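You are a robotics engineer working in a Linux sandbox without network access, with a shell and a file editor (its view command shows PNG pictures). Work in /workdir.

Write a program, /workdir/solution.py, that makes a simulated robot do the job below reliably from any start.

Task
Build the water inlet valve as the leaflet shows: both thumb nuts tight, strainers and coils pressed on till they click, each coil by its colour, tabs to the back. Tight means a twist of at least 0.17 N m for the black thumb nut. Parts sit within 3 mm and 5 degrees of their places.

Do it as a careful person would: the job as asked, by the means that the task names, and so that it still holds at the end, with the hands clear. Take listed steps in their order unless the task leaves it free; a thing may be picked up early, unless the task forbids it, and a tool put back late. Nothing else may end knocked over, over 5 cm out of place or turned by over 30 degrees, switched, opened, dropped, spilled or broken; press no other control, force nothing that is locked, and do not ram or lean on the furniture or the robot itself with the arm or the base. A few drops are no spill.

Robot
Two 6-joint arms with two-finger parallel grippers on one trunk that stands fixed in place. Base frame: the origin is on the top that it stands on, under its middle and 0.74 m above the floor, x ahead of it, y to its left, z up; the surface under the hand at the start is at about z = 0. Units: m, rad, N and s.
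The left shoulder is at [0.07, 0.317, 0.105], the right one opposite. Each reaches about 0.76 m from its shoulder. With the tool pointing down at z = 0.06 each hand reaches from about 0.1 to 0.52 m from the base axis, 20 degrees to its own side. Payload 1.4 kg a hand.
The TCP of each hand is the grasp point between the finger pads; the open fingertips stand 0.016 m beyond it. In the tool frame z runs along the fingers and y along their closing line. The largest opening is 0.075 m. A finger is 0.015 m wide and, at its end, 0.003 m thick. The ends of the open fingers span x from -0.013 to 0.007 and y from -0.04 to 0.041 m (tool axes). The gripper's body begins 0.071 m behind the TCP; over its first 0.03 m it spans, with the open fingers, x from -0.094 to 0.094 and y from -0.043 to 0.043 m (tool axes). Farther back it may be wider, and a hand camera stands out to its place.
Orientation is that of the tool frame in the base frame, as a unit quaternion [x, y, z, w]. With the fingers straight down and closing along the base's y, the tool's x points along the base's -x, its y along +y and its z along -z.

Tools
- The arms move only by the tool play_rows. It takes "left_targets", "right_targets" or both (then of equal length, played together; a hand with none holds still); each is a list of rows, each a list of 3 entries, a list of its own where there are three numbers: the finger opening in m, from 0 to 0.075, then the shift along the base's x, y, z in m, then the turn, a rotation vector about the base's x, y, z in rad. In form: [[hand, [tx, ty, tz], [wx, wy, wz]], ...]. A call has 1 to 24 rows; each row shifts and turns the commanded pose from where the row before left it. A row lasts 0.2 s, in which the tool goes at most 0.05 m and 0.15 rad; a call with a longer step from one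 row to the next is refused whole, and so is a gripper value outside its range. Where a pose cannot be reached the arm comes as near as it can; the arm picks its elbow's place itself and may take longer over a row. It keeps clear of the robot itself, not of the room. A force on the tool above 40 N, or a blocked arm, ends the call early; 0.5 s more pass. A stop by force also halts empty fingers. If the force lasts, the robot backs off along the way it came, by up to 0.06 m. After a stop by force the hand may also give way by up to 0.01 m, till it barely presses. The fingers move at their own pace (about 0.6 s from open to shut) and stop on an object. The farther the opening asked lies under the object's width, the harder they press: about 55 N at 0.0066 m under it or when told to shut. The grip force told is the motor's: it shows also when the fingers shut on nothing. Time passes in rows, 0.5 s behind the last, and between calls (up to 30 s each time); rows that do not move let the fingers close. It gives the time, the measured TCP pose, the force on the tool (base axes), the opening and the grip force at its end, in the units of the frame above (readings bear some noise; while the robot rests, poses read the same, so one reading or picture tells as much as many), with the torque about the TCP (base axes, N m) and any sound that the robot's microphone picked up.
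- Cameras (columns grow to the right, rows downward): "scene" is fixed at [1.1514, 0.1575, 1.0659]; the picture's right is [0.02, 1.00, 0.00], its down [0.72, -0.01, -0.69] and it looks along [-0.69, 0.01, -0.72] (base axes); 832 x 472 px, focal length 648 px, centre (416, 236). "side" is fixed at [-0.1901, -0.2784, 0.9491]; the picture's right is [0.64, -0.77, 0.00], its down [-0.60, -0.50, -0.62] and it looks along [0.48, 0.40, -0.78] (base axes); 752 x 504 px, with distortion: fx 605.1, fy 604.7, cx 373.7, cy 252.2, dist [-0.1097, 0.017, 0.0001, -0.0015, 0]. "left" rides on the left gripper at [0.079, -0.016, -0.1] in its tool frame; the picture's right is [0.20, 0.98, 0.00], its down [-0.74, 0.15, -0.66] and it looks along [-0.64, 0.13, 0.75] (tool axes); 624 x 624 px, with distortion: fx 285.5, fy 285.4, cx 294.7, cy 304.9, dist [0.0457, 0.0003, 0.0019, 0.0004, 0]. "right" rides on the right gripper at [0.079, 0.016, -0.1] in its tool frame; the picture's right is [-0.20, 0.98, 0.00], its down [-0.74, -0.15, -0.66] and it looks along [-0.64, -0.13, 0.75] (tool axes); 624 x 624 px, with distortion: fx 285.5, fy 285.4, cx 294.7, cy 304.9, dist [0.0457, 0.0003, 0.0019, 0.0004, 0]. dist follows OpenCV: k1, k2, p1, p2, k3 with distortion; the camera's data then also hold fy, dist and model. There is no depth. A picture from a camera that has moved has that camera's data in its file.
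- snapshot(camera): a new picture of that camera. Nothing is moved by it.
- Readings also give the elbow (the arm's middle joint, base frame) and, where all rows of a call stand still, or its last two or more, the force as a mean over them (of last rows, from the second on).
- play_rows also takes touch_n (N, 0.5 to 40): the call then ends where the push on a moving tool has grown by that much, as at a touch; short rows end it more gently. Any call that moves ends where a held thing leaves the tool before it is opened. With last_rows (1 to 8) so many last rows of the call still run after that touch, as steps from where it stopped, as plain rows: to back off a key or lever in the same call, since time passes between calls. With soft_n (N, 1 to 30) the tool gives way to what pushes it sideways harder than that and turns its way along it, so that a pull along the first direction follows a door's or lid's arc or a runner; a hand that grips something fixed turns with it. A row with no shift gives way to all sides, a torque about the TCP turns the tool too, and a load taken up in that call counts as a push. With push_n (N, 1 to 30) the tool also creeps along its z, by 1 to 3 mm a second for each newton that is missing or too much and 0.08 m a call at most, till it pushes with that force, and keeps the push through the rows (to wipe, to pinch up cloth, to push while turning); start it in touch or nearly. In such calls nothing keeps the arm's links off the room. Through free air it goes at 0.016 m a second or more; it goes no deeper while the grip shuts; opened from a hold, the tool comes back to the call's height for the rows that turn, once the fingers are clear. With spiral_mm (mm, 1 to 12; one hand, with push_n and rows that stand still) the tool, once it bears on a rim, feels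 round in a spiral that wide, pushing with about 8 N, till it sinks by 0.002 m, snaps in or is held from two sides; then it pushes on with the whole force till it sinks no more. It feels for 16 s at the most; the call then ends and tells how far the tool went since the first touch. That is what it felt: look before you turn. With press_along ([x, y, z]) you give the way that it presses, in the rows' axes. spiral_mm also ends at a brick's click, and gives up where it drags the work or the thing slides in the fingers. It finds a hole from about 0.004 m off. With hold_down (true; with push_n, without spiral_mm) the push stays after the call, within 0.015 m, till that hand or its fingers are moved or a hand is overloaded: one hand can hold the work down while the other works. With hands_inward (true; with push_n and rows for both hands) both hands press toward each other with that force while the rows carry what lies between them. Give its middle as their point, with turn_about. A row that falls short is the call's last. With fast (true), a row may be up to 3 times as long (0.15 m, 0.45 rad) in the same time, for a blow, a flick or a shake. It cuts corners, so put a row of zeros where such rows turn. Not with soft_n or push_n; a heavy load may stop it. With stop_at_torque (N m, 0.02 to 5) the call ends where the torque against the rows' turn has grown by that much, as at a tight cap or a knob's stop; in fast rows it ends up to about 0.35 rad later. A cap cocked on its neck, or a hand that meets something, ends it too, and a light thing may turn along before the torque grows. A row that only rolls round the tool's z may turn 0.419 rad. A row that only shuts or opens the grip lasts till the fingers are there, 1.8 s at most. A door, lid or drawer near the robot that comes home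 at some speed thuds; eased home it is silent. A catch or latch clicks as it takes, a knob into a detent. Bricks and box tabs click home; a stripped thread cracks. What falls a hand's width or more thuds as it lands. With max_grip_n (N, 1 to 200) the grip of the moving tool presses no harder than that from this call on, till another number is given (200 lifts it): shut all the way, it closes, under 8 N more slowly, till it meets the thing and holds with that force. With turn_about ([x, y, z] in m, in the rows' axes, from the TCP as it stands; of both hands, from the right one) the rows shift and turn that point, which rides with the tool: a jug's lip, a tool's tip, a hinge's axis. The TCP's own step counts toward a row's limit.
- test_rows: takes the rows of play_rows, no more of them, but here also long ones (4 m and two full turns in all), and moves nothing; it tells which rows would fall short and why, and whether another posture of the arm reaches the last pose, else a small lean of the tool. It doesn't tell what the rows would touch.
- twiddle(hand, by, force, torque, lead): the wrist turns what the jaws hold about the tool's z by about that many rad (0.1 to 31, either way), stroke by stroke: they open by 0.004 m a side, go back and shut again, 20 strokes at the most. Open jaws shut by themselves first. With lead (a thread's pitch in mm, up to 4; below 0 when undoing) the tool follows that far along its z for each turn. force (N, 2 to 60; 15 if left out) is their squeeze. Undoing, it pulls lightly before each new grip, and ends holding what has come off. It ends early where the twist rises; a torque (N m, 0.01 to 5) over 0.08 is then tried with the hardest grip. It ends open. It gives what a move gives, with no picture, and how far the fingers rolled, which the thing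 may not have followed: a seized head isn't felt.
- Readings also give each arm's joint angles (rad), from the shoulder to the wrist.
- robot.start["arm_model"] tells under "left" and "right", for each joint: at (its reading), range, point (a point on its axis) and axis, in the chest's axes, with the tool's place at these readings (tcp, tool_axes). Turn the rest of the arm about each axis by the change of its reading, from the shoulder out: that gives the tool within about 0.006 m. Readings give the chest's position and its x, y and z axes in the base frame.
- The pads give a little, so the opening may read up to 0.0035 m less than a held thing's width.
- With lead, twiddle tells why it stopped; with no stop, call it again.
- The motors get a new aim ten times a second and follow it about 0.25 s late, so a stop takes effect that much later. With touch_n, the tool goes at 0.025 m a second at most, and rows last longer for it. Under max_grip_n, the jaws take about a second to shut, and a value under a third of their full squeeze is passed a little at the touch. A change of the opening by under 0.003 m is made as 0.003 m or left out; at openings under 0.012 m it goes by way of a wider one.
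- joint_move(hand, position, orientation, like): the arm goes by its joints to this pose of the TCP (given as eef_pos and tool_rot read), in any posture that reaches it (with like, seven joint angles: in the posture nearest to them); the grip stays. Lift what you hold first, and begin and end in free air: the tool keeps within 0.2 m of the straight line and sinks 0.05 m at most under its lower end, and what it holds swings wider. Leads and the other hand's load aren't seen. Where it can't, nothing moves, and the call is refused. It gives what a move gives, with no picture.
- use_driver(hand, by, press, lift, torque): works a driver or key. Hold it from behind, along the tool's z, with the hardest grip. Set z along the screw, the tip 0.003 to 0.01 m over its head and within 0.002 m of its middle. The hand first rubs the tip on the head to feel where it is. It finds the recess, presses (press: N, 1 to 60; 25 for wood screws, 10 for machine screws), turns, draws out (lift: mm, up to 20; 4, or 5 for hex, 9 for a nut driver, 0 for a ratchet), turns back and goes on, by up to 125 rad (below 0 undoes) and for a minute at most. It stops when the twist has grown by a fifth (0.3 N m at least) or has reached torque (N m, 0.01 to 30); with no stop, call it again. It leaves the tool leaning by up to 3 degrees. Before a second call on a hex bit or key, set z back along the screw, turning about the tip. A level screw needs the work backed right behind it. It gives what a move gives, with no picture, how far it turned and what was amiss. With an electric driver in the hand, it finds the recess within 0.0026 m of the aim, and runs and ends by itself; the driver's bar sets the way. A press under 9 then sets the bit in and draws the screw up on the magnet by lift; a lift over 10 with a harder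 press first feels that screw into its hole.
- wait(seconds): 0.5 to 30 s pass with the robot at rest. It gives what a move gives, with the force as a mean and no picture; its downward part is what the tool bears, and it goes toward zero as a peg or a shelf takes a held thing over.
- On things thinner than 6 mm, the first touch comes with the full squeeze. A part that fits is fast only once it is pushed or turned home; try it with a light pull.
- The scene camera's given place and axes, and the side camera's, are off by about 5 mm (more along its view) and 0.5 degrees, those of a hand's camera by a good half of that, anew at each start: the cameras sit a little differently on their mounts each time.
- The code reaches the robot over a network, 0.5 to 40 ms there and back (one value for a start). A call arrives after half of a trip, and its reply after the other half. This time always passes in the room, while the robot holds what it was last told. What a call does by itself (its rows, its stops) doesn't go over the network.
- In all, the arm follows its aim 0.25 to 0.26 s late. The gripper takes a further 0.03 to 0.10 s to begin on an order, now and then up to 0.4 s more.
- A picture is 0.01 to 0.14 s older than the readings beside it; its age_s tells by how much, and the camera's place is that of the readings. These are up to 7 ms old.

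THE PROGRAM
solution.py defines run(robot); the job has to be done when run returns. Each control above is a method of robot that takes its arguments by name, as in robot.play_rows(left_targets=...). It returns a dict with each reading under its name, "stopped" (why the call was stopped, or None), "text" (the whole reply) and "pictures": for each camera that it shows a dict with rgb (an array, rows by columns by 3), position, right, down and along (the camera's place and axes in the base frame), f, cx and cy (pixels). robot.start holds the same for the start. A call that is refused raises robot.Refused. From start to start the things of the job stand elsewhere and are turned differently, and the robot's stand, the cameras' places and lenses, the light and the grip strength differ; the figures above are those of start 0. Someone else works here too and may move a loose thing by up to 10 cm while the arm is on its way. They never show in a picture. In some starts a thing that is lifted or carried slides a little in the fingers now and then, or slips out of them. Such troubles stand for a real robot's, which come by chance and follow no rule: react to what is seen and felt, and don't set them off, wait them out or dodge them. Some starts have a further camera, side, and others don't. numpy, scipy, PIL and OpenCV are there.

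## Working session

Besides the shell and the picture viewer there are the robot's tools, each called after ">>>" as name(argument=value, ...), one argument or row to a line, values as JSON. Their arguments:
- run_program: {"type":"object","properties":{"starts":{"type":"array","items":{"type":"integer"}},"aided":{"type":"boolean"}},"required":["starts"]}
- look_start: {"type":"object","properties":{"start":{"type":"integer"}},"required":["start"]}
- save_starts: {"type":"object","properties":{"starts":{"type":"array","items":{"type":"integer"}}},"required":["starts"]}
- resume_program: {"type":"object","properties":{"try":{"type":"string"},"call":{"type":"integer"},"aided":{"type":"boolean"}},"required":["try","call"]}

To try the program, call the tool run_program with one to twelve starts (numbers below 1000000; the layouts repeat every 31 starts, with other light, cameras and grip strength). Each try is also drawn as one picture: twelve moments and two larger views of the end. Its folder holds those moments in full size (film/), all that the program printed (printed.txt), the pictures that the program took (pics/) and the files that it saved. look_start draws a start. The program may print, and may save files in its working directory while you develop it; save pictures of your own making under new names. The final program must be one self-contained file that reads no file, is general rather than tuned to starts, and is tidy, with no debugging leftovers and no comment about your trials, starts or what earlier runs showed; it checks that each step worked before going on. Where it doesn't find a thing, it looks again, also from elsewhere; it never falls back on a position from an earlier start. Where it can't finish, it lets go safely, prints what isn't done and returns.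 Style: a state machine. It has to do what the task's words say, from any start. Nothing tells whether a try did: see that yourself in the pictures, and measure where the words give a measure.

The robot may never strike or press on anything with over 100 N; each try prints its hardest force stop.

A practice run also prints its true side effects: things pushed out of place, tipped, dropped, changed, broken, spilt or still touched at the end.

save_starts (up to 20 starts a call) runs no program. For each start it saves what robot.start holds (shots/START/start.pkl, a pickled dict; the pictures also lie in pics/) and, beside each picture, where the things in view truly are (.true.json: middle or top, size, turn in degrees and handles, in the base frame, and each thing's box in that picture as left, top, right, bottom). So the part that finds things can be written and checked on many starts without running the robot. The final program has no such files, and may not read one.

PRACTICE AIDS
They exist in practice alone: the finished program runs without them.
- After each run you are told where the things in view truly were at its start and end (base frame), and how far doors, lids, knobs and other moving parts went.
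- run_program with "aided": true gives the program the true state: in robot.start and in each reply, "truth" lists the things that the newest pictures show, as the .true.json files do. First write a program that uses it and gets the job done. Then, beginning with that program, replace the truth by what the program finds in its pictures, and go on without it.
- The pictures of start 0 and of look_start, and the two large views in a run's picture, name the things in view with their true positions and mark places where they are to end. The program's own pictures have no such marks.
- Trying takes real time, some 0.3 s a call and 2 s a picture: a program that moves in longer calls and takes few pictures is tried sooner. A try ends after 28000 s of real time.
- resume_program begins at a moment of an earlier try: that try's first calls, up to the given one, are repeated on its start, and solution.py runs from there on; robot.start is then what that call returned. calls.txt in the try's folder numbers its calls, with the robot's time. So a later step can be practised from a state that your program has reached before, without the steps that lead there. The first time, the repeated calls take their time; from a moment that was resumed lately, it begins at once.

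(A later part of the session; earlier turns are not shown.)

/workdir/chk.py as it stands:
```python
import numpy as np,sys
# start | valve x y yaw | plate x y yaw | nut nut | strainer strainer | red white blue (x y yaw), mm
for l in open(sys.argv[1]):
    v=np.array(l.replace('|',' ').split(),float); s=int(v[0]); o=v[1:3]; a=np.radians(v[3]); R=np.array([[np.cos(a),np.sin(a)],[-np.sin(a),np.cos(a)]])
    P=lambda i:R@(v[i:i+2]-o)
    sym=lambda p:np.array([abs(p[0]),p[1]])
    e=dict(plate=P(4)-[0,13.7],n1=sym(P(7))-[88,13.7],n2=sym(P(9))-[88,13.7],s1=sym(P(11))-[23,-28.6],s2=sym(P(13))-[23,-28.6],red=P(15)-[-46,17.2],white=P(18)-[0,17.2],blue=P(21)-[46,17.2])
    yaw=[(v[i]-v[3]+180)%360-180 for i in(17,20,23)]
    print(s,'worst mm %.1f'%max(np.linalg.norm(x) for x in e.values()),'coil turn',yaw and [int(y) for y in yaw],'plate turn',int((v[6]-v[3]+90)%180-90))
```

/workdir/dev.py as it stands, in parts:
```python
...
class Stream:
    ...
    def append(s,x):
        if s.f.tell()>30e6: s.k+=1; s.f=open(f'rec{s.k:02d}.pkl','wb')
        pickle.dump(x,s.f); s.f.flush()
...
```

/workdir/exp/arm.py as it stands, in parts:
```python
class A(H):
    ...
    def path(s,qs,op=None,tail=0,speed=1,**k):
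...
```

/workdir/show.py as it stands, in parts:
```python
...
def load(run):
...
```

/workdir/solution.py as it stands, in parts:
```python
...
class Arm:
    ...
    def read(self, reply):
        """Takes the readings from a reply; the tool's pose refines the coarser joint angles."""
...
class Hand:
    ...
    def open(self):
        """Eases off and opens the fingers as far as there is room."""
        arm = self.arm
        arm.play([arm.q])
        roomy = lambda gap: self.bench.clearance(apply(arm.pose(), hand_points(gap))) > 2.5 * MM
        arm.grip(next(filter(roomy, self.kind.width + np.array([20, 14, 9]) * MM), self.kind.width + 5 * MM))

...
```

>>> run_program(
  starts=[1036,1037,1038,1039,1040,1041,1042,1043,1044,1045,1046,1047],
)

```text
start 1036: the program ran to its end; ended at 1697 s after 1149 calls; force stops 0; side effects: none; picture: runs/062_start1036/film.png
truly, at the start (base frame, m): valve body middle [0.318, 0.178, 0.033], turned 17.0 degrees; diaphragm middle [0.063, 0.458, 0.007], turned 43.0 degrees; guide tube middle [0.326, 0.53, 0.027], turned -90.0 degrees; diaphragm middle [0.134, 0.42, 0.007], turned -171.0 degrees; guide tube middle [0.326, 0.46, 0.027], turned -90.0 degrees; diaphragm middle [0.256, 0.39, 0.011], turned -90.0 degrees; guide tube middle [0.326, 0.39, 0.027], turned -90.0 degrees; clamp plate middle [0.354, -0.1, 0.018], turned -90.0 degrees; black thumb nut middle [0.421, -0.04, 0.011], turned -90.0 degrees; strainer middle [0.396, 0.475, 0.013], turned -90.0 degrees; black thumb nut middle [0.421, -0.12, 0.011], turned -90.0 degrees; strainer middle [0.396, 0.405, 0.013], turned -90.0 degrees; red coil middle [0.26, -0.1, 0.019], turned -90.0 degrees; white coil middle [0.251, -0.197, 0.019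], turned -38.0 degrees; blue coil middle [0.26, -0.028, 0.019], turned -90.0 degrees; coil tray middle [0.334, -0.1, 0.008], turned -90.0 degrees
truly, at the end (base frame, m): valve body middle [0.318, 0.178, 0.033], turned 18.0 degrees; diaphragm middle [0.314, 0.191, 0.04], turned -134.0 degrees; guide tube middle [0.358, 0.206, 0.06], turned 153.0 degrees; diaphragm middle [0.271, 0.178, 0.04], turned 27.0 degrees; guide tube middle [0.314, 0.192, 0.06], turned 168.0 degrees; diaphragm middle [0.358, 0.205, 0.04], turned 168.0 degrees; guide tube middle [0.27, 0.177, 0.06], turned 166.0 degrees; clamp plate middle [0.314, 0.192, 0.053], turned 18.0 degrees; black thumb nut middle [0.23, 0.165, 0.061], turned 95.0 degrees; strainer middle [0.349, 0.157, 0.034], turned 108.0 degrees; black thumb nut middle [0.398, 0.218, 0.061], turned -38.0 degrees; strainer middle [0.305, 0.144, 0.034], turned 108.0 degrees; red coil middle [0.269, 0.181, 0.07], turned 18.0 degrees; white coil middle [0.313, 0.195, 0.07], turned 17.0 degrees; blue coil middle [0.357, 0.209, 0.07], turned 18.0 degrees; seal tray middle [0.334, 0.46, 0.007], turned -90.0 degrees
Setback: the guide tube is no longer where it was.
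A nut is tight: its twist reads 0.53 N m.
A nut is tight: its twist reads 0.53 N m.
The valve is built.

start 1037: the program ran to its end; ended at 1606 s after 1118 calls; force stops 0; side effects: none; picture: runs/062_start1037/film.png
truly, at the start (base frame, m): valve body middle [0.304, 0.185, 0.033], turned 29.0 degrees; diaphragm middle [0.13, 0.475, 0.007], turned 50.0 degrees; guide tube middle [0.326, 0.53, 0.027], turned -90.0 degrees; diaphragm middle [0.173, 0.415, 0.007], turned 167.0 degrees; guide tube middle [0.326, 0.46, 0.027], turned -90.0 degrees; diaphragm middle [0.256, 0.39, 0.011], turned -90.0 degrees; guide tube middle [0.326, 0.39, 0.027], turned -90.0 degrees; clamp plate middle [0.354, -0.1, 0.018], turned -90.0 degrees; black thumb nut middle [0.421, -0.04, 0.011], turned -90.0 degrees; strainer middle [0.396, 0.475, 0.013], turned -90.0 degrees; black thumb nut middle [0.421, -0.12, 0.011], turned -90.0 degrees; strainer middle [0.396, 0.405, 0.013], turned -90.0 degrees; red coil middle [0.262, -0.109, 0.019], turned -94.0 degrees; white coil middle [0.264, -0.19, 0.019], turned 97.0 degrees; blue coil middle [0.26, -0.028, 0.019], turned -90.0 degrees; coil tray middle [0.334, -0.1, 0.008], turned -90.0 degrees
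truly, at the end (base frame, m): valve body middle [0.303, 0.186, 0.033], turned 29.0 degrees; diaphragm middle [0.297, 0.198, 0.04], turned -85.0 degrees; guide tube middle [0.337, 0.221, 0.06], turned 165.0 degrees; diaphragm middle [0.256, 0.176, 0.04], turned 108.0 degrees; guide tube middle [0.296, 0.198, 0.06], turned -179.0 degrees; diaphragm middle [0.336, 0.22, 0.04], turned -180.0 degrees; guide tube middle [0.257, 0.175, 0.06], turned -163.0 degrees; clamp plate middle [0.296, 0.197, 0.053], turned 29.0 degrees; black thumb nut middle [0.22, 0.155, 0.061], turned 128.0 degrees; strainer middle [0.338, 0.172, 0.034], turned 135.0 degrees; black thumb nut middle [0.373, 0.241, 0.061], turned -22.0 degrees; strainer middle [0.298, 0.149, 0.034], turned 121.0 degrees; red coil middle [0.255, 0.179, 0.07], turned 29.0 degrees; white coil middle [0.295, 0.201, 0.07], turned 29.0 degrees; blue coil middle [0.335, 0.224, 0.07], turned 29.0 degrees; seal tray middle [0.334, 0.46, 0.007], turned -90.0 degrees
Setback: the clamp plate slipped out of the fingers.
A nut is tight: its twist reads 0.47 N m.
A nut is tight: its twist reads 0.47 N m.
The valve is built.

start 1038: the program ran to its end; ended at 1755 s after 1200 calls; force stops 0; side effects: none; picture: runs/062_start1038/film.png
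truly, at the start (base frame, m): valve body middle [0.239, -0.077, 0.033], turned -23.0 degrees; diaphragm middle [0.201, 0.254, 0.011], turned -110.0 degrees; guide tube middle [0.276, 0.28, 0.027], turned -90.0 degrees; diaphragm middle [0.013, 0.169, 0.007], turned -59.0 degrees; guide tube middle [0.276, 0.21, 0.027], turned -90.0 degrees; diaphragm middle [0.206, 0.14, 0.011], turned -90.0 degrees; guide tube middle [0.276, 0.14, 0.027], turned -90.0 degrees; clamp plate middle [0.304, -0.35, 0.018], turned -90.0 degrees; black thumb nut middle [0.371, -0.29, 0.011], turned -90.0 degrees; strainer middle [0.346, 0.225, 0.013], turned -90.0 degrees; black thumb nut middle [0.371, -0.37, 0.011], turned -90.0 degrees; strainer middle [0.346, 0.155, 0.013], turned -90.0 degrees; red coil middle [0.21, -0.35, 0.019], turned -90.0 degrees; white coil middle [0.169, -0.453, 0.02], turned 35.0 degrees; blue coil middle [0.21, -0.278, 0.019], turned -90.0 degrees; coil tray middle [0.284, -0.35, 0.008], turned -90.0 degrees
truly, at the end (base frame, m): valve body middle [0.239, -0.077, 0.033], turned -23.0 degrees; diaphragm middle [0.287, -0.083, 0.04], turned 167.0 degrees; guide tube middle [0.287, -0.082, 0.06], turned 143.0 degrees; diaphragm middle [0.244, -0.065, 0.04], turned 173.0 degrees; guide tube middle [0.244, -0.065, 0.06], turned 142.0 degrees; diaphragm middle [0.202, -0.047, 0.04], turned 171.0 degrees; guide tube middle [0.202, -0.046, 0.06], turned 157.0 degrees; clamp plate middle [0.244, -0.065, 0.053], turned -23.0 degrees; black thumb nut middle [0.163, -0.03, 0.061], turned -136.0 degrees; strainer middle [0.249, -0.113, 0.034], turned -158.0 degrees; black thumb nut middle [0.326, -0.099, 0.061], turned 40.0 degrees; strainer middle [0.207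, -0.095, 0.034], turned -142.0 degrees; red coil middle [0.203, -0.043, 0.07], turned -23.0 degrees; white coil middle [0.246, -0.061, 0.07], turned -23.0 degrees; blue coil middle [0.288, -0.079, 0.07], turned -24.0 degrees; coil tray middle [0.284, -0.35, 0.008], turned -90.0 degrees
A nut is tight: its twist reads 0.46 N m.
A nut is tight: its twist reads 0.49 N m.
The valve is built.

start 1039: the program ran to its end; ended at 1701 s after 1133 calls; force stops 0; side effects: none; picture: runs/062_start1039/film.png
truly, at the start (base frame, m): valve body middle [0.252, 0.184, 0.033], turned 150.0 degrees; diaphragm middle [0.245, 0.463, 0.011], turned 133.0 degrees; guide tube middle [0.326, 0.53, 0.027], turned -90.0 degrees; diaphragm middle [0.182, 0.509, 0.007], turned -35.0 degrees; guide tube middle [0.326, 0.46, 0.027], turned -90.0 degrees; diaphragm middle [0.256, 0.39, 0.011], turned -90.0 degrees; guide tube middle [0.326, 0.39, 0.027], turned -90.0 degrees; clamp plate middle [0.354, -0.1, 0.018], turned -90.0 degrees; black thumb nut middle [0.421, -0.04, 0.011], turned -90.0 degrees; strainer middle [0.396, 0.475, 0.013], turned -90.0 degrees; black thumb nut middle [0.421, -0.12, 0.011], turned -90.0 degrees; strainer middle [0.396, 0.405, 0.013], turned -90.0 degrees; red coil middle [0.234, -0.079, 0.019], turned -3.0 degrees; white coil middle [0.269, -0.185, 0.019], turned 17.0 degrees; blue coil middle [0.26, -0.028, 0.019], turned -90.0 degrees; coil tray middle [0.334, -0.1, 0.008], turned -90.0 degrees
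truly, at the end (base frame, m): valve body middle [0.252, 0.184, 0.033], turned 151.0 degrees; diaphragm middle [0.205, 0.195, 0.04], turned -34.0 degrees; guide tube middle [0.204, 0.195, 0.06], turned 106.0 degrees; guide tube middle [0.245, 0.173, 0.06], turned 122.0 degrees; diaphragm middle [0.285, 0.15, 0.04], turned 121.0 degrees; guide tube middle [0.285, 0.15, 0.06], turned 137.0 degrees; clamp plate middle [0.245, 0.173, 0.053], turned -30.0 degrees; black thumb nut middle [0.321, 0.129, 0.061], turned 54.0 degrees; strainer middle [0.246, 0.221, 0.034], turned -120.0 degrees; black thumb nut middle [0.168, 0.216, 0.061], turned -53.0 degrees; strainer middle [0.286, 0.198, 0.034], turned -119.0 degrees; red coil middle [0.283, 0.147, 0.07], turned 150.0 degrees; white coil middle [0.243, 0.169, 0.07], turned 150.0 degrees; blue coil middle [0.203, 0.192, 0.07], turned 151.0 degrees; seal tray middle [0.334, 0.46, 0.007], turned -90.0 degrees; coil tray middle [0.334, -0.1, 0.008], turned -90.0 degrees
A nut is tight: its twist reads 0.46 N m.
A nut is tight: its twist reads 0.48 N m.
Setback: the white coil slipped out of the fingers.
The valve is built.

start 1040: the program ran to its end; ended at 1911 s after 1274 calls; force stops 0; side effects: none; picture: runs/062_start1040/film.png
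truly, at the start (base frame, m): valve body middle [0.224, -0.076, 0.033], turned -136.0 degrees; diaphragm middle [0.172, 0.261, 0.011], turned -2.0 degrees; guide tube middle [0.276, 0.28, 0.027], turned -90.0 degrees; diaphragm middle [0.17, 0.191, 0.011], turned 107.0 degrees; guide tube middle [0.276, 0.21, 0.027], turned -90.0 degrees; diaphragm middle [0.206, 0.14, 0.011], turned -90.0 degrees; guide tube middle [0.276, 0.14, 0.027], turned -90.0 degrees; clamp plate middle [0.304, -0.35, 0.018], turned -90.0 degrees; black thumb nut middle [0.371, -0.29, 0.011], turned -90.0 degrees; strainer middle [0.346, 0.225, 0.013], turned -90.0 degrees; black thumb nut middle [0.371, -0.37, 0.011], turned -90.0 degrees; strainer middle [0.346, 0.155, 0.013], turned -90.0 degrees; red coil middle [0.21, -0.35, 0.019], turned -90.0 degrees; white coil middle [0.167, -0.404, 0.02], turned 87.0 degrees; blue coil middle [0.21, -0.278, 0.019], turned -90.0 degrees; coil tray middle [0.284, -0.35, 0.008], turned -90.0 degrees
truly, at the end (base frame, m): valve body middle [0.224, -0.077, 0.033], turned -136.0 degrees; diaphragm middle [0.201, -0.118, 0.04], turned -78.0 degrees; guide tube middle [0.2, -0.119, 0.06], turned -166.0 degrees; diaphragm middle [0.234, -0.086, 0.04], turned 29.0 degrees; guide tube middle [0.234, -0.087, 0.06], turned 14.0 degrees; diaphragm middle [0.267, -0.054, 0.04], turned 74.0 degrees; guide tube middle [0.267, -0.055, 0.06], turned -136.0 degrees; clamp plate middle [0.233, -0.087, 0.053], turned 44.0 degrees; black thumb nut middle [0.297, -0.026, 0.061], turned -70.0 degrees; strainer middle [0.187, -0.072, 0.034], turned 16.0 degrees; black thumb nut middle [0.17, -0.148, 0.061], turned 108.0 degrees; strainer middle [0.221, -0.04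, 0.034], turned 14.0 degrees; red coil middle [0.269, -0.057, 0.07], turned -135.0 degrees; white coil middle [0.236, -0.089, 0.07], turned -136.0 degrees; blue coil middle [0.203, -0.121, 0.07], turned -137.0 degrees; coil tray middle [0.284, -0.35, 0.008], turned -90.0 degrees
A nut is tight: its twist reads 0.49 N m.
A nut is tight: its twist reads 0.53 N m.
Setback: the strainer is no longer where it was.
Setback: the fingers did not get round the blue coil.
The valve is built.

start 1041: the program ran to its end; ended at 1682 s after 1171 calls; force stops 0; side effects: none; picture: runs/062_start1041/film.png
truly, at the start (base frame, m): valve body middle [0.339, 0.195, 0.033], turned -32.0 degrees; diaphragm middle [0.07, 0.529, 0.007], turned -36.0 degrees; guide tube middle [0.326, 0.53, 0.027], turned -90.0 degrees; diaphragm middle [0.239, 0.555, 0.011], turned -70.0 degrees; guide tube middle [0.326, 0.46, 0.027], turned -90.0 degrees; diaphragm middle [0.256, 0.39, 0.011], turned -90.0 degrees; guide tube middle [0.326, 0.39, 0.027], turned -90.0 degrees; clamp plate middle [0.354, -0.1, 0.018], turned -90.0 degrees; black thumb nut middle [0.421, -0.04, 0.011], turned -90.0 degrees; strainer middle [0.396, 0.475, 0.013], turned -90.0 degrees; black thumb nut middle [0.421, -0.12, 0.011], turned -90.0 degrees; strainer middle [0.396, 0.405, 0.013], turned -90.0 degrees; red coil middle [0.225, -0.122, 0.019], turned 75.0 degrees; white coil middle [0.233, -0.203, 0.019], turned 158.0 degrees; blue coil middle [0.26, -0.028, 0.019], turned -90.0 degrees; seal tray middle [0.334, 0.46, 0.007], turned -90.0 degrees
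truly, at the end (base frame, m): valve body middle [0.339, 0.195, 0.033], turned -31.0 degrees; diaphragm middle [0.347, 0.208, 0.04], turned -66.0 degrees; guide tube middle [0.385, 0.183, 0.06], turned -76.0 degrees; diaphragm middle [0.385, 0.183, 0.04], turned -100.0 degrees; guide tube middle [0.346, 0.207, 0.06], turned -62.0 degrees; diaphragm middle [0.307, 0.231, 0.04], turned -60.0 degrees; guide tube middle [0.306, 0.231, 0.06], turned -46.0 degrees; clamp plate middle [0.345, 0.207, 0.053], turned -31.0 degrees; black thumb nut middle [0.271, 0.253, 0.061], turned -131.0 degrees; strainer middle [0.343, 0.159, 0.034], turned 76.0 degrees; black thumb nut middle [0.421, 0.161, 0.061], turned 122.0 degrees; strainer middle [0.304, 0.183, 0.034], turned 76.0 degrees; red coil middle [0.309, 0.234, 0.07], turned -31.0 degrees; white coil middle [0.348, 0.21, 0.07], turned -31.0 degrees; blue coil middle [0.387, 0.186, 0.07], turned -31.0 degrees; seal tray middle [0.334, 0.46, 0.007], turned -90.0 degrees
A nut is tight: its twist reads 0.49 N m.
A nut is tight: its twist reads 0.50 N m.
The valve is built.

start 1042: the program ran to its end; ended at 1887 s after 1323 calls; force stops 0; side effects: none; picture: runs/062_start1042/film.png
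truly, at the start (base frame, m): valve body middle [0.271, -0.047, 0.033], turned -178.0 degrees; diaphragm middle [0.177, 0.315, 0.007], turned 85.0 degrees; guide tube middle [0.326, 0.33, 0.027], turned -90.0 degrees; diaphragm middle [0.262, 0.414, 0.007], turned 104.0 degrees; guide tube middle [0.326, 0.26, 0.027], turned -90.0 degrees; diaphragm middle [0.256, 0.19, 0.011], turned -90.0 degrees; guide tube middle [0.326, 0.19, 0.027], turned -90.0 degrees; clamp plate middle [0.348, -0.28, 0.018], turned -89.0 degrees; black thumb nut middle [0.414, -0.22, 0.011], turned -89.0 degrees; strainer middle [0.396, 0.275, 0.013], turned -90.0 degrees; black thumb nut middle [0.415, -0.3, 0.011], turned -89.0 degrees; strainer middle [0.396, 0.205, 0.013], turned -90.0 degrees; red coil middle [0.248, -0.311, 0.019], turned 167.0 degrees; white coil middle [0.225, -0.369, 0.019], turned 80.0 degrees; blue coil middle [0.253, -0.21, 0.019], turned -89.0 degrees; seal tray middle [0.334, 0.26, 0.007], turned -90.0 degrees
truly, at the end (base frame, m): valve body middle [0.271, -0.047, 0.033], turned -178.0 degrees; diaphragm middle [0.272, -0.061, 0.04], turned -47.0 degrees; guide tube middle [0.225, -0.063, 0.06], turned -103.0 degrees; diaphragm middle [0.225, -0.063, 0.04], turned -30.0 degrees; guide tube middle [0.271, -0.061, 0.06], turned -102.0 degrees; diaphragm middle [0.317, -0.059, 0.04], turned -102.0 degrees; guide tube middle [0.317, -0.059, 0.06], turned -103.0 degrees; clamp plate middle [0.271, -0.061, 0.053], turned -178.0 degrees; black thumb nut middle [0.183, -0.064, 0.061], turned -113.0 degrees; strainer middle [0.247, -0.019, 0.034], turned -43.0 degrees; black thumb nut middle [0.359, -0.058, 0.061], turned 70.0 degrees; strainer middle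 [0.292, -0.017, 0.034], turned -42.0 degrees; red coil middle [0.317, -0.063, 0.07], turned -178.0 degrees; white coil middle [0.271, -0.064, 0.07], turned -178.0 degrees; blue coil middle [0.225, -0.066, 0.07], turned -178.0 degrees; coil tray middle [0.328, -0.281, 0.008], turned -89.0 degrees
A nut is tight: its twist reads 0.47 N m.
A nut is tight: its twist reads 0.49 N m.
The valve is built.

start 1043: the program ran to its end; ended at 1646 s after 1092 calls; force stops 0; side effects: none; picture: runs/062_start1043/film.png
truly, at the start (base frame, m): valve body middle [0.336, 0.192, 0.033], turned -39.0 degrees; diaphragm middle [0.071, 0.491, 0.007], turned 72.0 degrees; guide tube middle [0.326, 0.53, 0.027], turned -90.0 degrees; diaphragm middle [0.149, 0.454, 0.007], turned -28.0 degrees; guide tube middle [0.326, 0.46, 0.027], turned -90.0 degrees; diaphragm middle [0.256, 0.39, 0.011], turned -90.0 degrees; guide tube middle [0.326, 0.39, 0.027], turned -90.0 degrees; clamp plate middle [0.351, -0.094, 0.018], turned -89.0 degrees; black thumb nut middle [0.417, -0.033, 0.011], turned -89.0 degrees; strainer middle [0.396, 0.475, 0.013], turned -90.0 degrees; black thumb nut middle [0.418, -0.113, 0.011], turned -89.0 degrees; strainer middle [0.396, 0.405, 0.013], turned -90.0 degrees; red coil middle [0.264, -0.082, 0.019], turned -117.0 degrees; white coil middle [0.258, -0.167, 0.019], turned -89.0 degrees; blue coil middle [0.256, -0.023, 0.019], turned -89.0 degrees; seal tray middle [0.334, 0.46, 0.007], turned -90.0 degrees
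truly, at the end (base frame, m): valve body middle [0.336, 0.192, 0.033], turned -39.0 degrees; diaphragm middle [0.38, 0.174, 0.04], turned 33.0 degrees; guide tube middle [0.38, 0.173, 0.06], turned -84.0 degrees; guide tube middle [0.344, 0.202, 0.06], turned -69.0 degrees; diaphragm middle [0.345, 0.203, 0.04], turned -69.0 degrees; guide tube middle [0.308, 0.231, 0.06], turned -53.0 degrees; clamp plate middle [0.343, 0.203, 0.053], turned -39.0 degrees; black thumb nut middle [0.276, 0.258, 0.061], turned 56.0 degrees; strainer middle [0.335, 0.155, 0.034], turned 53.0 degrees; black thumb nut middle [0.413, 0.147, 0.061], turned -137.0 degrees; strainer middle [0.3, 0.184, 0.034], turned 53.0 degrees; red coil middle [0.311, 0.234, 0.07], turned -39.0 degrees; white coil middle [0.347, 0.205, 0.07], turned -39.0 degrees; blue coil middle [0.382, 0.176, 0.07], turned -38.0 degrees; seal tray middle [0.334, 0.46, 0.007], turned -90.0 degrees; valve leaflet middle [0.59, 0.268, 0.133], turned -91.0 degrees
Setback: the clamp plate slipped out of the fingers.
A nut is tight: its twist reads 0.47 N m.
A nut is tight: its twist reads 0.46 N m.
The valve is built.

start 1044: the program ran to its end; ended at 1553 s after 1056 calls; force stops 0; side effects: none; picture: runs/062_start1044/film.png
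truly, at the start (base frame, m): valve body middle [0.3, 0.211, 0.033], turned 3.0 degrees; diaphragm middle [0.111, 0.463, 0.007], turned -74.0 degrees; guide tube middle [0.326, 0.53, 0.027], turned -90.0 degrees; diaphragm middle [0.256, 0.46, 0.011], turned -90.0 degrees; guide tube middle [0.326, 0.46, 0.027], turned -90.0 degrees; diaphragm middle [0.256, 0.39, 0.011], turned -90.0 degrees; guide tube middle [0.326, 0.39, 0.027], turned -90.0 degrees; clamp plate middle [0.354, -0.1, 0.018], turned -90.0 degrees; black thumb nut middle [0.421, -0.04, 0.011], turned -90.0 degrees; strainer middle [0.396, 0.475, 0.013], turned -90.0 degrees; black thumb nut middle [0.421, -0.12, 0.011], turned -90.0 degrees; strainer middle [0.396, 0.405, 0.013], turned -90.0 degrees; red coil middle [0.239, -0.093, 0.019], turned -24.0 degrees; white coil middle [0.26, -0.172, 0.019], turned -90.0 degrees; blue coil middle [0.26, -0.028, 0.019], turned -90.0 degrees; coil tray middle [0.334, -0.1, 0.008], turned -90.0 degrees
truly, at the end (base frame, m): valve body middle [0.299, 0.211, 0.033], turned 3.0 degrees; guide tube middle [0.344, 0.228, 0.06], turned 155.0 degrees; diaphragm middle [0.344, 0.227, 0.04], turned 154.0 degrees; guide tube middle [0.298, 0.226, 0.06], turned 155.0 degrees; diaphragm middle [0.298, 0.225, 0.04], turned 169.0 degrees; guide tube middle [0.253, 0.223, 0.06], turned 170.0 degrees; clamp plate middle [0.298, 0.225, 0.053], turned 3.0 degrees; black thumb nut middle [0.211, 0.22, 0.061], turned 96.0 degrees; strainer middle [0.324, 0.184, 0.034], turned 110.0 degrees; black thumb nut middle [0.386, 0.23, 0.061], turned 177.0 degrees; strainer middle [0.278, 0.181, 0.034], turned 109.0 degrees; red coil middle [0.252, 0.226, 0.07], turned 4.0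 degrees; white coil middle [0.298, 0.229, 0.07], turned 3.0 degrees; blue coil middle [0.344, 0.231, 0.07], turned 4.0 degrees; seal tray middle [0.334, 0.46, 0.007], turned -90.0 degrees; valve leaflet middle [0.591, 0.238, 0.133], turned -92.0 degrees
A nut is tight: its twist reads 0.53 N m.
A nut is tight: its twist reads 0.49 N m.
The valve is built.

start 1045: the program ran to its end; ended at 1554 s after 1042 calls; force stops 0; side effects: none; picture: runs/062_start1045/film.png
truly, at the start (base frame, m): valve body middle [0.337, 0.205, 0.033], turned 27.0 degrees; diaphragm middle [0.1, 0.484, 0.007], turned -49.0 degrees; guide tube middle [0.326, 0.53, 0.027], turned -90.0 degrees; diaphragm middle [0.256, 0.531, 0.011], turned -20.0 degrees; guide tube middle [0.326, 0.46, 0.027], turned -90.0 degrees; diaphragm middle [0.256, 0.39, 0.011], turned -90.0 degrees; guide tube middle [0.326, 0.39, 0.027], turned -90.0 degrees; clamp plate middle [0.354, -0.1, 0.018], turned -90.0 degrees; black thumb nut middle [0.421, -0.04, 0.011], turned -90.0 degrees; strainer middle [0.396, 0.475, 0.013], turned -90.0 degrees; black thumb nut middle [0.421, -0.12, 0.011], turned -90.0 degrees; strainer middle [0.396, 0.405, 0.013], turned -90.0 degrees; red coil middle [0.267, -0.119, 0.019], turned 164.0 degrees; white coil middle [0.22, -0.197, 0.019], turned 21.0 degrees; blue coil middle [0.26, -0.028, 0.019], turned -90.0 degrees; valve leaflet middle [0.58, 0.18, 0.133], turned -90.0 degrees
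truly, at the end (base frame, m): valve body middle [0.337, 0.205, 0.033], turned 27.0 degrees; guide tube middle [0.371, 0.239, 0.06], turned 164.0 degrees; diaphragm middle [0.371, 0.239, 0.04], turned -142.0 degrees; guide tube middle [0.33, 0.218, 0.06], turned 179.0 degrees; diaphragm middle [0.33, 0.217, 0.04], turned 179.0 degrees; guide tube middle [0.29, 0.197, 0.06], turned 179.0 degrees; clamp plate middle [0.33, 0.217, 0.053], turned 27.0 degrees; black thumb nut middle [0.252, 0.178, 0.061], turned 105.0 degrees; strainer middle [0.371, 0.19, 0.034], turned 118.0 degrees; black thumb nut middle [0.409, 0.258, 0.061], turned -30.0 degrees; strainer middle [0.33, 0.169, 0.034], turned 132.0 degrees; red coil middle [0.288, 0.2, 0.07], turned 27.0 degrees; white coil middle [0.329, 0.221, 0.07], turned 28.0 degrees; blue coil middle [0.37, 0.242, 0.07], turned 28.0 degrees; seal tray middle [0.334, 0.46, 0.007], turned -90.0 degrees; coil tray middle [0.334, -0.1, 0.008], turned -90.0 degrees
A nut is tight: its twist reads 0.51 N m.
A nut is tight: its twist reads 0.49 N m.
The valve is built.

start 1046: the program ran to its end; ended at 1854 s after 1226 calls; force stops 0; side effects: none; picture: runs/062_start1046/film.png
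truly, at the start (base frame, m): valve body middle [0.29, -0.073, 0.033], turned -26.0 degrees; diaphragm middle [0.124, 0.221, 0.007], turned -11.0 degrees; guide tube middle [0.326, 0.28, 0.027], turned -90.0 degrees; diaphragm middle [0.256, 0.21, 0.011], turned -90.0 degrees; guide tube middle [0.326, 0.21, 0.027], turned -90.0 degrees; diaphragm middle [0.256, 0.14, 0.011], turned -90.0 degrees; guide tube middle [0.326, 0.14, 0.027], turned -90.0 degrees; clamp plate middle [0.354, -0.35, 0.018], turned -90.0 degrees; black thumb nut middle [0.421, -0.29, 0.011], turned -90.0 degrees; strainer middle [0.396, 0.225, 0.013], turned -90.0 degrees; black thumb nut middle [0.421, -0.37, 0.011], turned -90.0 degrees; strainer middle [0.396, 0.155, 0.013], turned -90.0 degrees; red coil middle [0.239, -0.368, 0.019], turned -48.0 degrees; white coil middle [0.269, -0.458, 0.019], turned -15.0 degrees; blue coil middle [0.26, -0.278, 0.019], turned -90.0 degrees; coil tray middle [0.334, -0.35, 0.008], turned -90.0 degrees
truly, at the end (base frame, m): valve body middle [0.29, -0.073, 0.033], turned -26.0 degrees; diaphragm middle [0.296, -0.061, 0.04], turned -84.0 degrees; guide tube middle [0.337, -0.08, 0.06], turned -162.0 degrees; diaphragm middle [0.337, -0.081, 0.04], turned -146.0 degrees; guide tube middle [0.295, -0.06, 0.06], turned -161.0 degrees; diaphragm middle [0.254, -0.04, 0.04], turned 154.0 degrees; guide tube middle [0.255, -0.04, 0.06], turned -146.0 degrees; clamp plate middle [0.295, -0.061, 0.053], turned 154.0 degrees; black thumb nut middle [0.217, -0.021, 0.061], turned -144.0 degrees; strainer middle [0.297, -0.109, 0.034], turned -176.0 degrees; black thumb nut middle [0.375, -0.099, 0.061], turned 35.0 degrees; strainer middle [0.256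, -0.089, 0.034], turned -176.0 degrees; red coil middle [0.256, -0.037, 0.07], turned -27.0 degrees; white coil middle [0.297, -0.057, 0.07], turned -27.0 degrees; blue coil middle [0.339, -0.077, 0.07], turned -27.0 degrees; coil tray middle [0.334, -0.35, 0.008], turned -90.0 degrees
Setback: the guide tube is no longer where it was.
A nut is tight: its twist reads 0.48 N m.
A nut is tight: its twist reads 0.52 N m.
The valve is built.

start 1047: the program ran to its end; ended at 1681 s after 1125 calls; force stops 0; side effects: none; picture: runs/062_start1047/film.png
truly, at the start (base frame, m): valve body middle [0.302, 0.181, 0.033], turned -171.0 degrees; diaphragm middle [0.075, 0.449, 0.007], turned -133.0 degrees; guide tube middle [0.326, 0.53, 0.027], turned -90.0 degrees; diaphragm middle [0.224, 0.449, 0.011], turned 54.0 degrees; guide tube middle [0.326, 0.46, 0.027], turned -90.0 degrees; diaphragm middle [0.256, 0.39, 0.011], turned -90.0 degrees; guide tube middle [0.326, 0.39, 0.027], turned -90.0 degrees; clamp plate middle [0.354, -0.1, 0.018], turned -90.0 degrees; black thumb nut middle [0.421, -0.04, 0.011], turned -90.0 degrees; strainer middle [0.396, 0.475, 0.013], turned -90.0 degrees; black thumb nut middle [0.421, -0.12, 0.011], turned -90.0 degrees; strainer middle [0.396, 0.405, 0.013], turned -90.0 degrees; red coil middle [0.239, -0.105, 0.019], turned -97.0 degrees; white coil middle [0.27, -0.207, 0.019], turned -94.0 degrees; blue coil middle [0.26, -0.028, 0.019], turned -90.0 degrees; coil tray middle [0.334, -0.1, 0.008], turned -90.0 degrees
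truly, at the end (base frame, m): valve body middle [0.302, 0.181, 0.033], turned -171.0 degrees; guide tube middle [0.258, 0.16, 0.06], turned 144.0 degrees; diaphragm middle [0.259, 0.16, 0.04], turned -26.0 degrees; guide tube middle [0.304, 0.168, 0.06], turned 159.0 degrees; diaphragm middle [0.304, 0.167, 0.04], turned 160.0 degrees; guide tube middle [0.349, 0.174, 0.06], turned 175.0 degrees; clamp plate middle [0.303, 0.168, 0.053], turned 9.0 degrees; black thumb nut middle [0.391, 0.181, 0.061], turned 108.0 degrees; strainer middle [0.275, 0.206, 0.034], turned -96.0 degrees; black thumb nut middle [0.217, 0.153, 0.061], turned -137.0 degrees; strainer middle [0.32, 0.213, 0.034], turned -96.0 degrees; red coil middle [0.35, 0.171, 0.07], turned -170.0 degrees; white coil middle [0.305, 0.164, 0.07], turned -169.0 degrees; blue coil middle [0.259, 0.157, 0.07], turned -169.0 degrees; seal tray middle [0.334, 0.46, 0.007], turned -90.0 degrees; valve leaflet middle [0.591, 0.219, 0.133], turned -92.0 degrees
A nut is tight: its twist reads 0.46 N m.
A nut is tight: its twist reads 0.49 N m.
Setback: the red coil slipped out of the fingers.
The valve is built.
```

```bash
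cd /workdir && cat > ds/end062.txt <<'E'
1036 318 178 18|314 192 18|230 165 398 218|349 157 305 144|269 181 18 313 195 17 357 209 18
1037 303 186 29|296 197 29|220 155 373 241|338 172 298 149|255 179 29 295 201 29 335 224 29
1038 239 -77 -23|244 -65 -23|163 -30 326 -99|249 -113 207 -95|203 -43 -23 246 -61 -23 288 -79 -24
1039 252 184 151|245 173 -30|321 129 168 216|246 221 286 198|283 147 150 243 169 150 203 192 151
1040 224 -77 -136|233 -87 44|297 -26 170 -148|187 -72 221 -40|269 -57 -135 236 -89 -136 203 -121 -137
1041 339 195 -31|345 207 -31|271 253 421 161|343 159 304 183|309 234 -31 348 210 -31 387 186 -31
1042 271 -47 -178|271 -61 -178|183 -64 359 -58|247 -19 292 -17|317 -63 -178 271 -64 -178 225 -66 -178
1043 336 192 -39|343 203 -39|276 258 413 147|335 155 300 184|311 234 -39 347 205 -39 382 176 -38
1044 299 211 3|298 225 3|211 220 386 230|324 184 278 181|252 226 4 298 229 3 344 231 4
1045 337 205 27|330 217 27|252 178 409 258|371 190 330 169|288 200 27 329 221 28 370 242 28
1046 290 -73 -26|295 -61 154|217 -21 375 -99|297 -109 256 -89|256 -37 -27 297 -57 -27 339 -77 -27
1047 302 181 -171|303 168 9|391 181 217 153|275 206 320 213|350 171 -170 305 164 -169 259 157 -169
E
python chk.py ds/end062.txt
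python - <<'E'
import glob,json,os,cv2,numpy as np
ims=[]
for s,c in {1039:(.245,.173),1043:(.344,.203),1044:(.298,.225),1045:(.33,.217),1047:(.304,.168)}.items():
    fs=sorted([f for f in glob.glob(f'runs/062_start{s}/pics/*.png') if f.endswith(('left.png','right.png'))],key=lambda f:int(os.path.basename(f).split('_')[0]))
    groups=[];prev=False;seen_right=0;lastside=None
    for f in fs[2:]:
        side='left' if f.endswith('left.png') else 'right'
        if side=='right' and lastside!='right': seen_right+=1
        lastside=side
        j=json.load(open(f[:-3]+'json')); p,a=np.array(j['position']),np.array(j['along']); hit=p+a*(.05-p[2])/a[2]
        near=side=='left' and seen_right>=2 and np.linalg.norm(hit[:2]-c)<.09
        if near and not prev: groups.append([])
        if near: groups[-1].append(f)
        prev=near
    f=groups[2][-1]; im=cv2.resize(cv2.imread(f)[40:460,90:510],(480,480)); cv2.putText(im,f'{s} {os.path.basename(f)}',(4,20),0,.7,(0,255,255),2); ims.append(im)
ims.append(ims[0]*0); cv2.imwrite('v/dia.png',np.vstack([np.hstack(ims[:3]),np.hstack(ims[3:])]))
E
cmp solution.py runs/062_start1047/solution.py && echo "solution.py is the file that was run"
```

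```text
1036 worst mm 1.2 coil turn [0, -1, 0] plate turn 0
1037 worst mm 1.5 coil turn [0, 0, 0] plate turn 0
1038 worst mm 0.7 coil turn [0, 0, -1] plate turn 0
1039 worst mm 1.4 coil turn [-1, -1, 0] plate turn -1
1040 worst mm 0.7 coil turn [1, 0, -1] plate turn 0
1041 worst mm 1.1 coil turn [0, 0, 0] plate turn 0
1042 worst mm 1.2 coil turn [0, 0, 0] plate turn 0
1043 worst mm 1.7 coil turn [0, 0, 1] plate turn 0
1044 worst mm 0.8 coil turn [1, 0, 1] plate turn 0
1045 worst mm 0.9 coil turn [0, 1, 1] plate turn 0
1046 worst mm 1.2 coil turn [-1, -1, -1] plate turn 0
1047 worst mm 1.3 coil turn [1, 2, 2] plate turn 0
solution.py is the file that was run
```

View /workdir/v/dia.png

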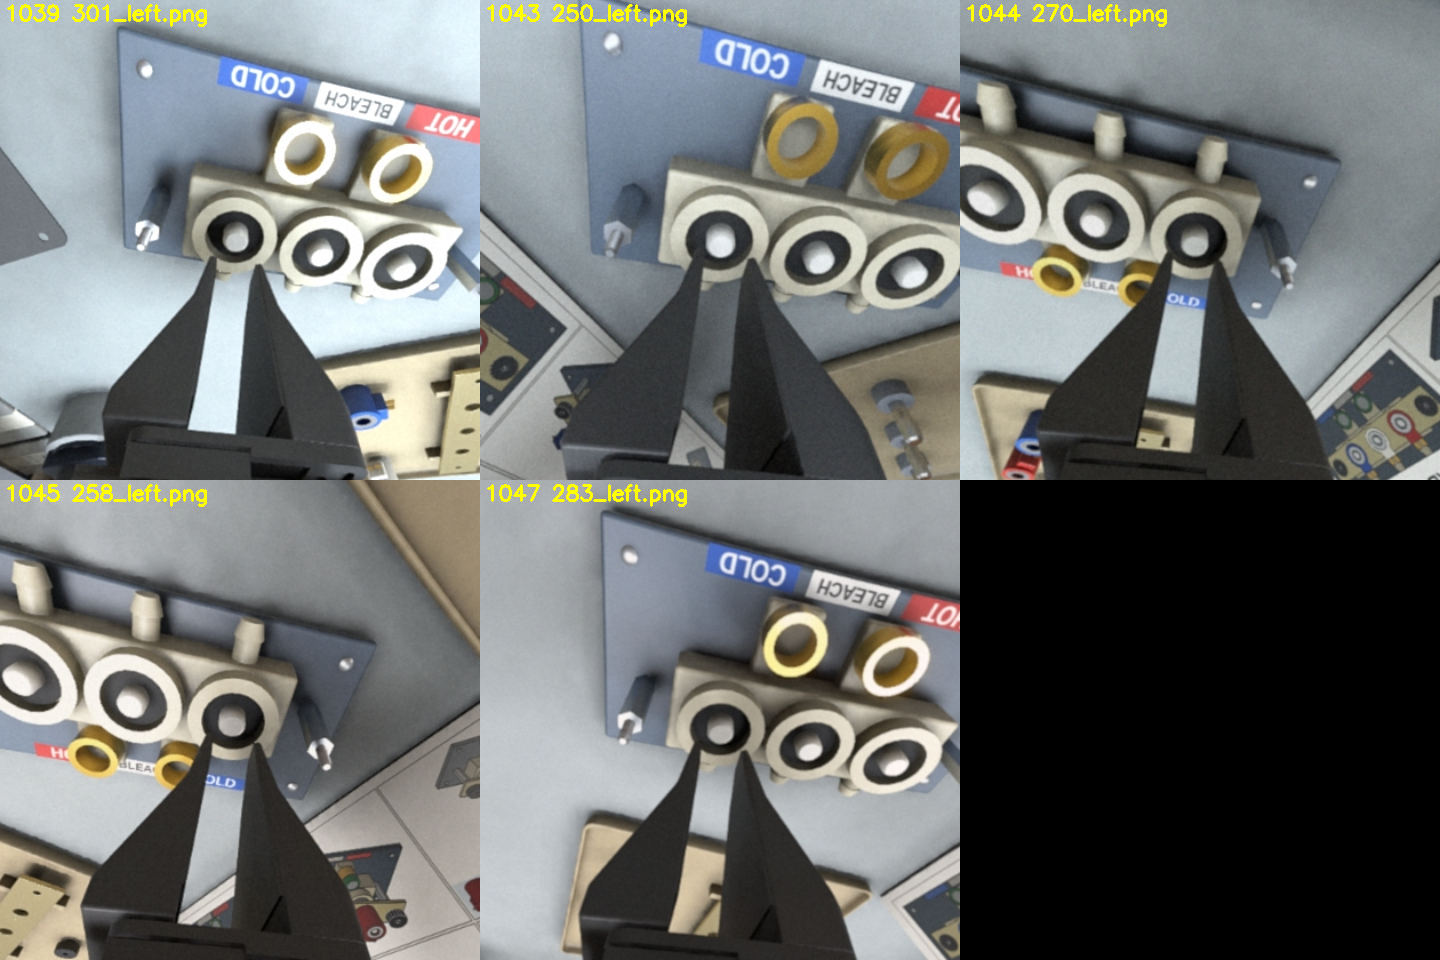

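```bash
cd /workdir && cmp solution.py ds/final_062.py && echo identical && python3 -c "import ast;ast.parse(open('solution.py').read());print('parses')" && wc -l solution.py && grep -nE "open\(|pickle|truth|imwrite|np\.load|np\.save" solution.py | head
```

```text
identical
parses
2455 solution.py
1969:    def open(self):
1977:        self.open()
2094:        self.open()
```

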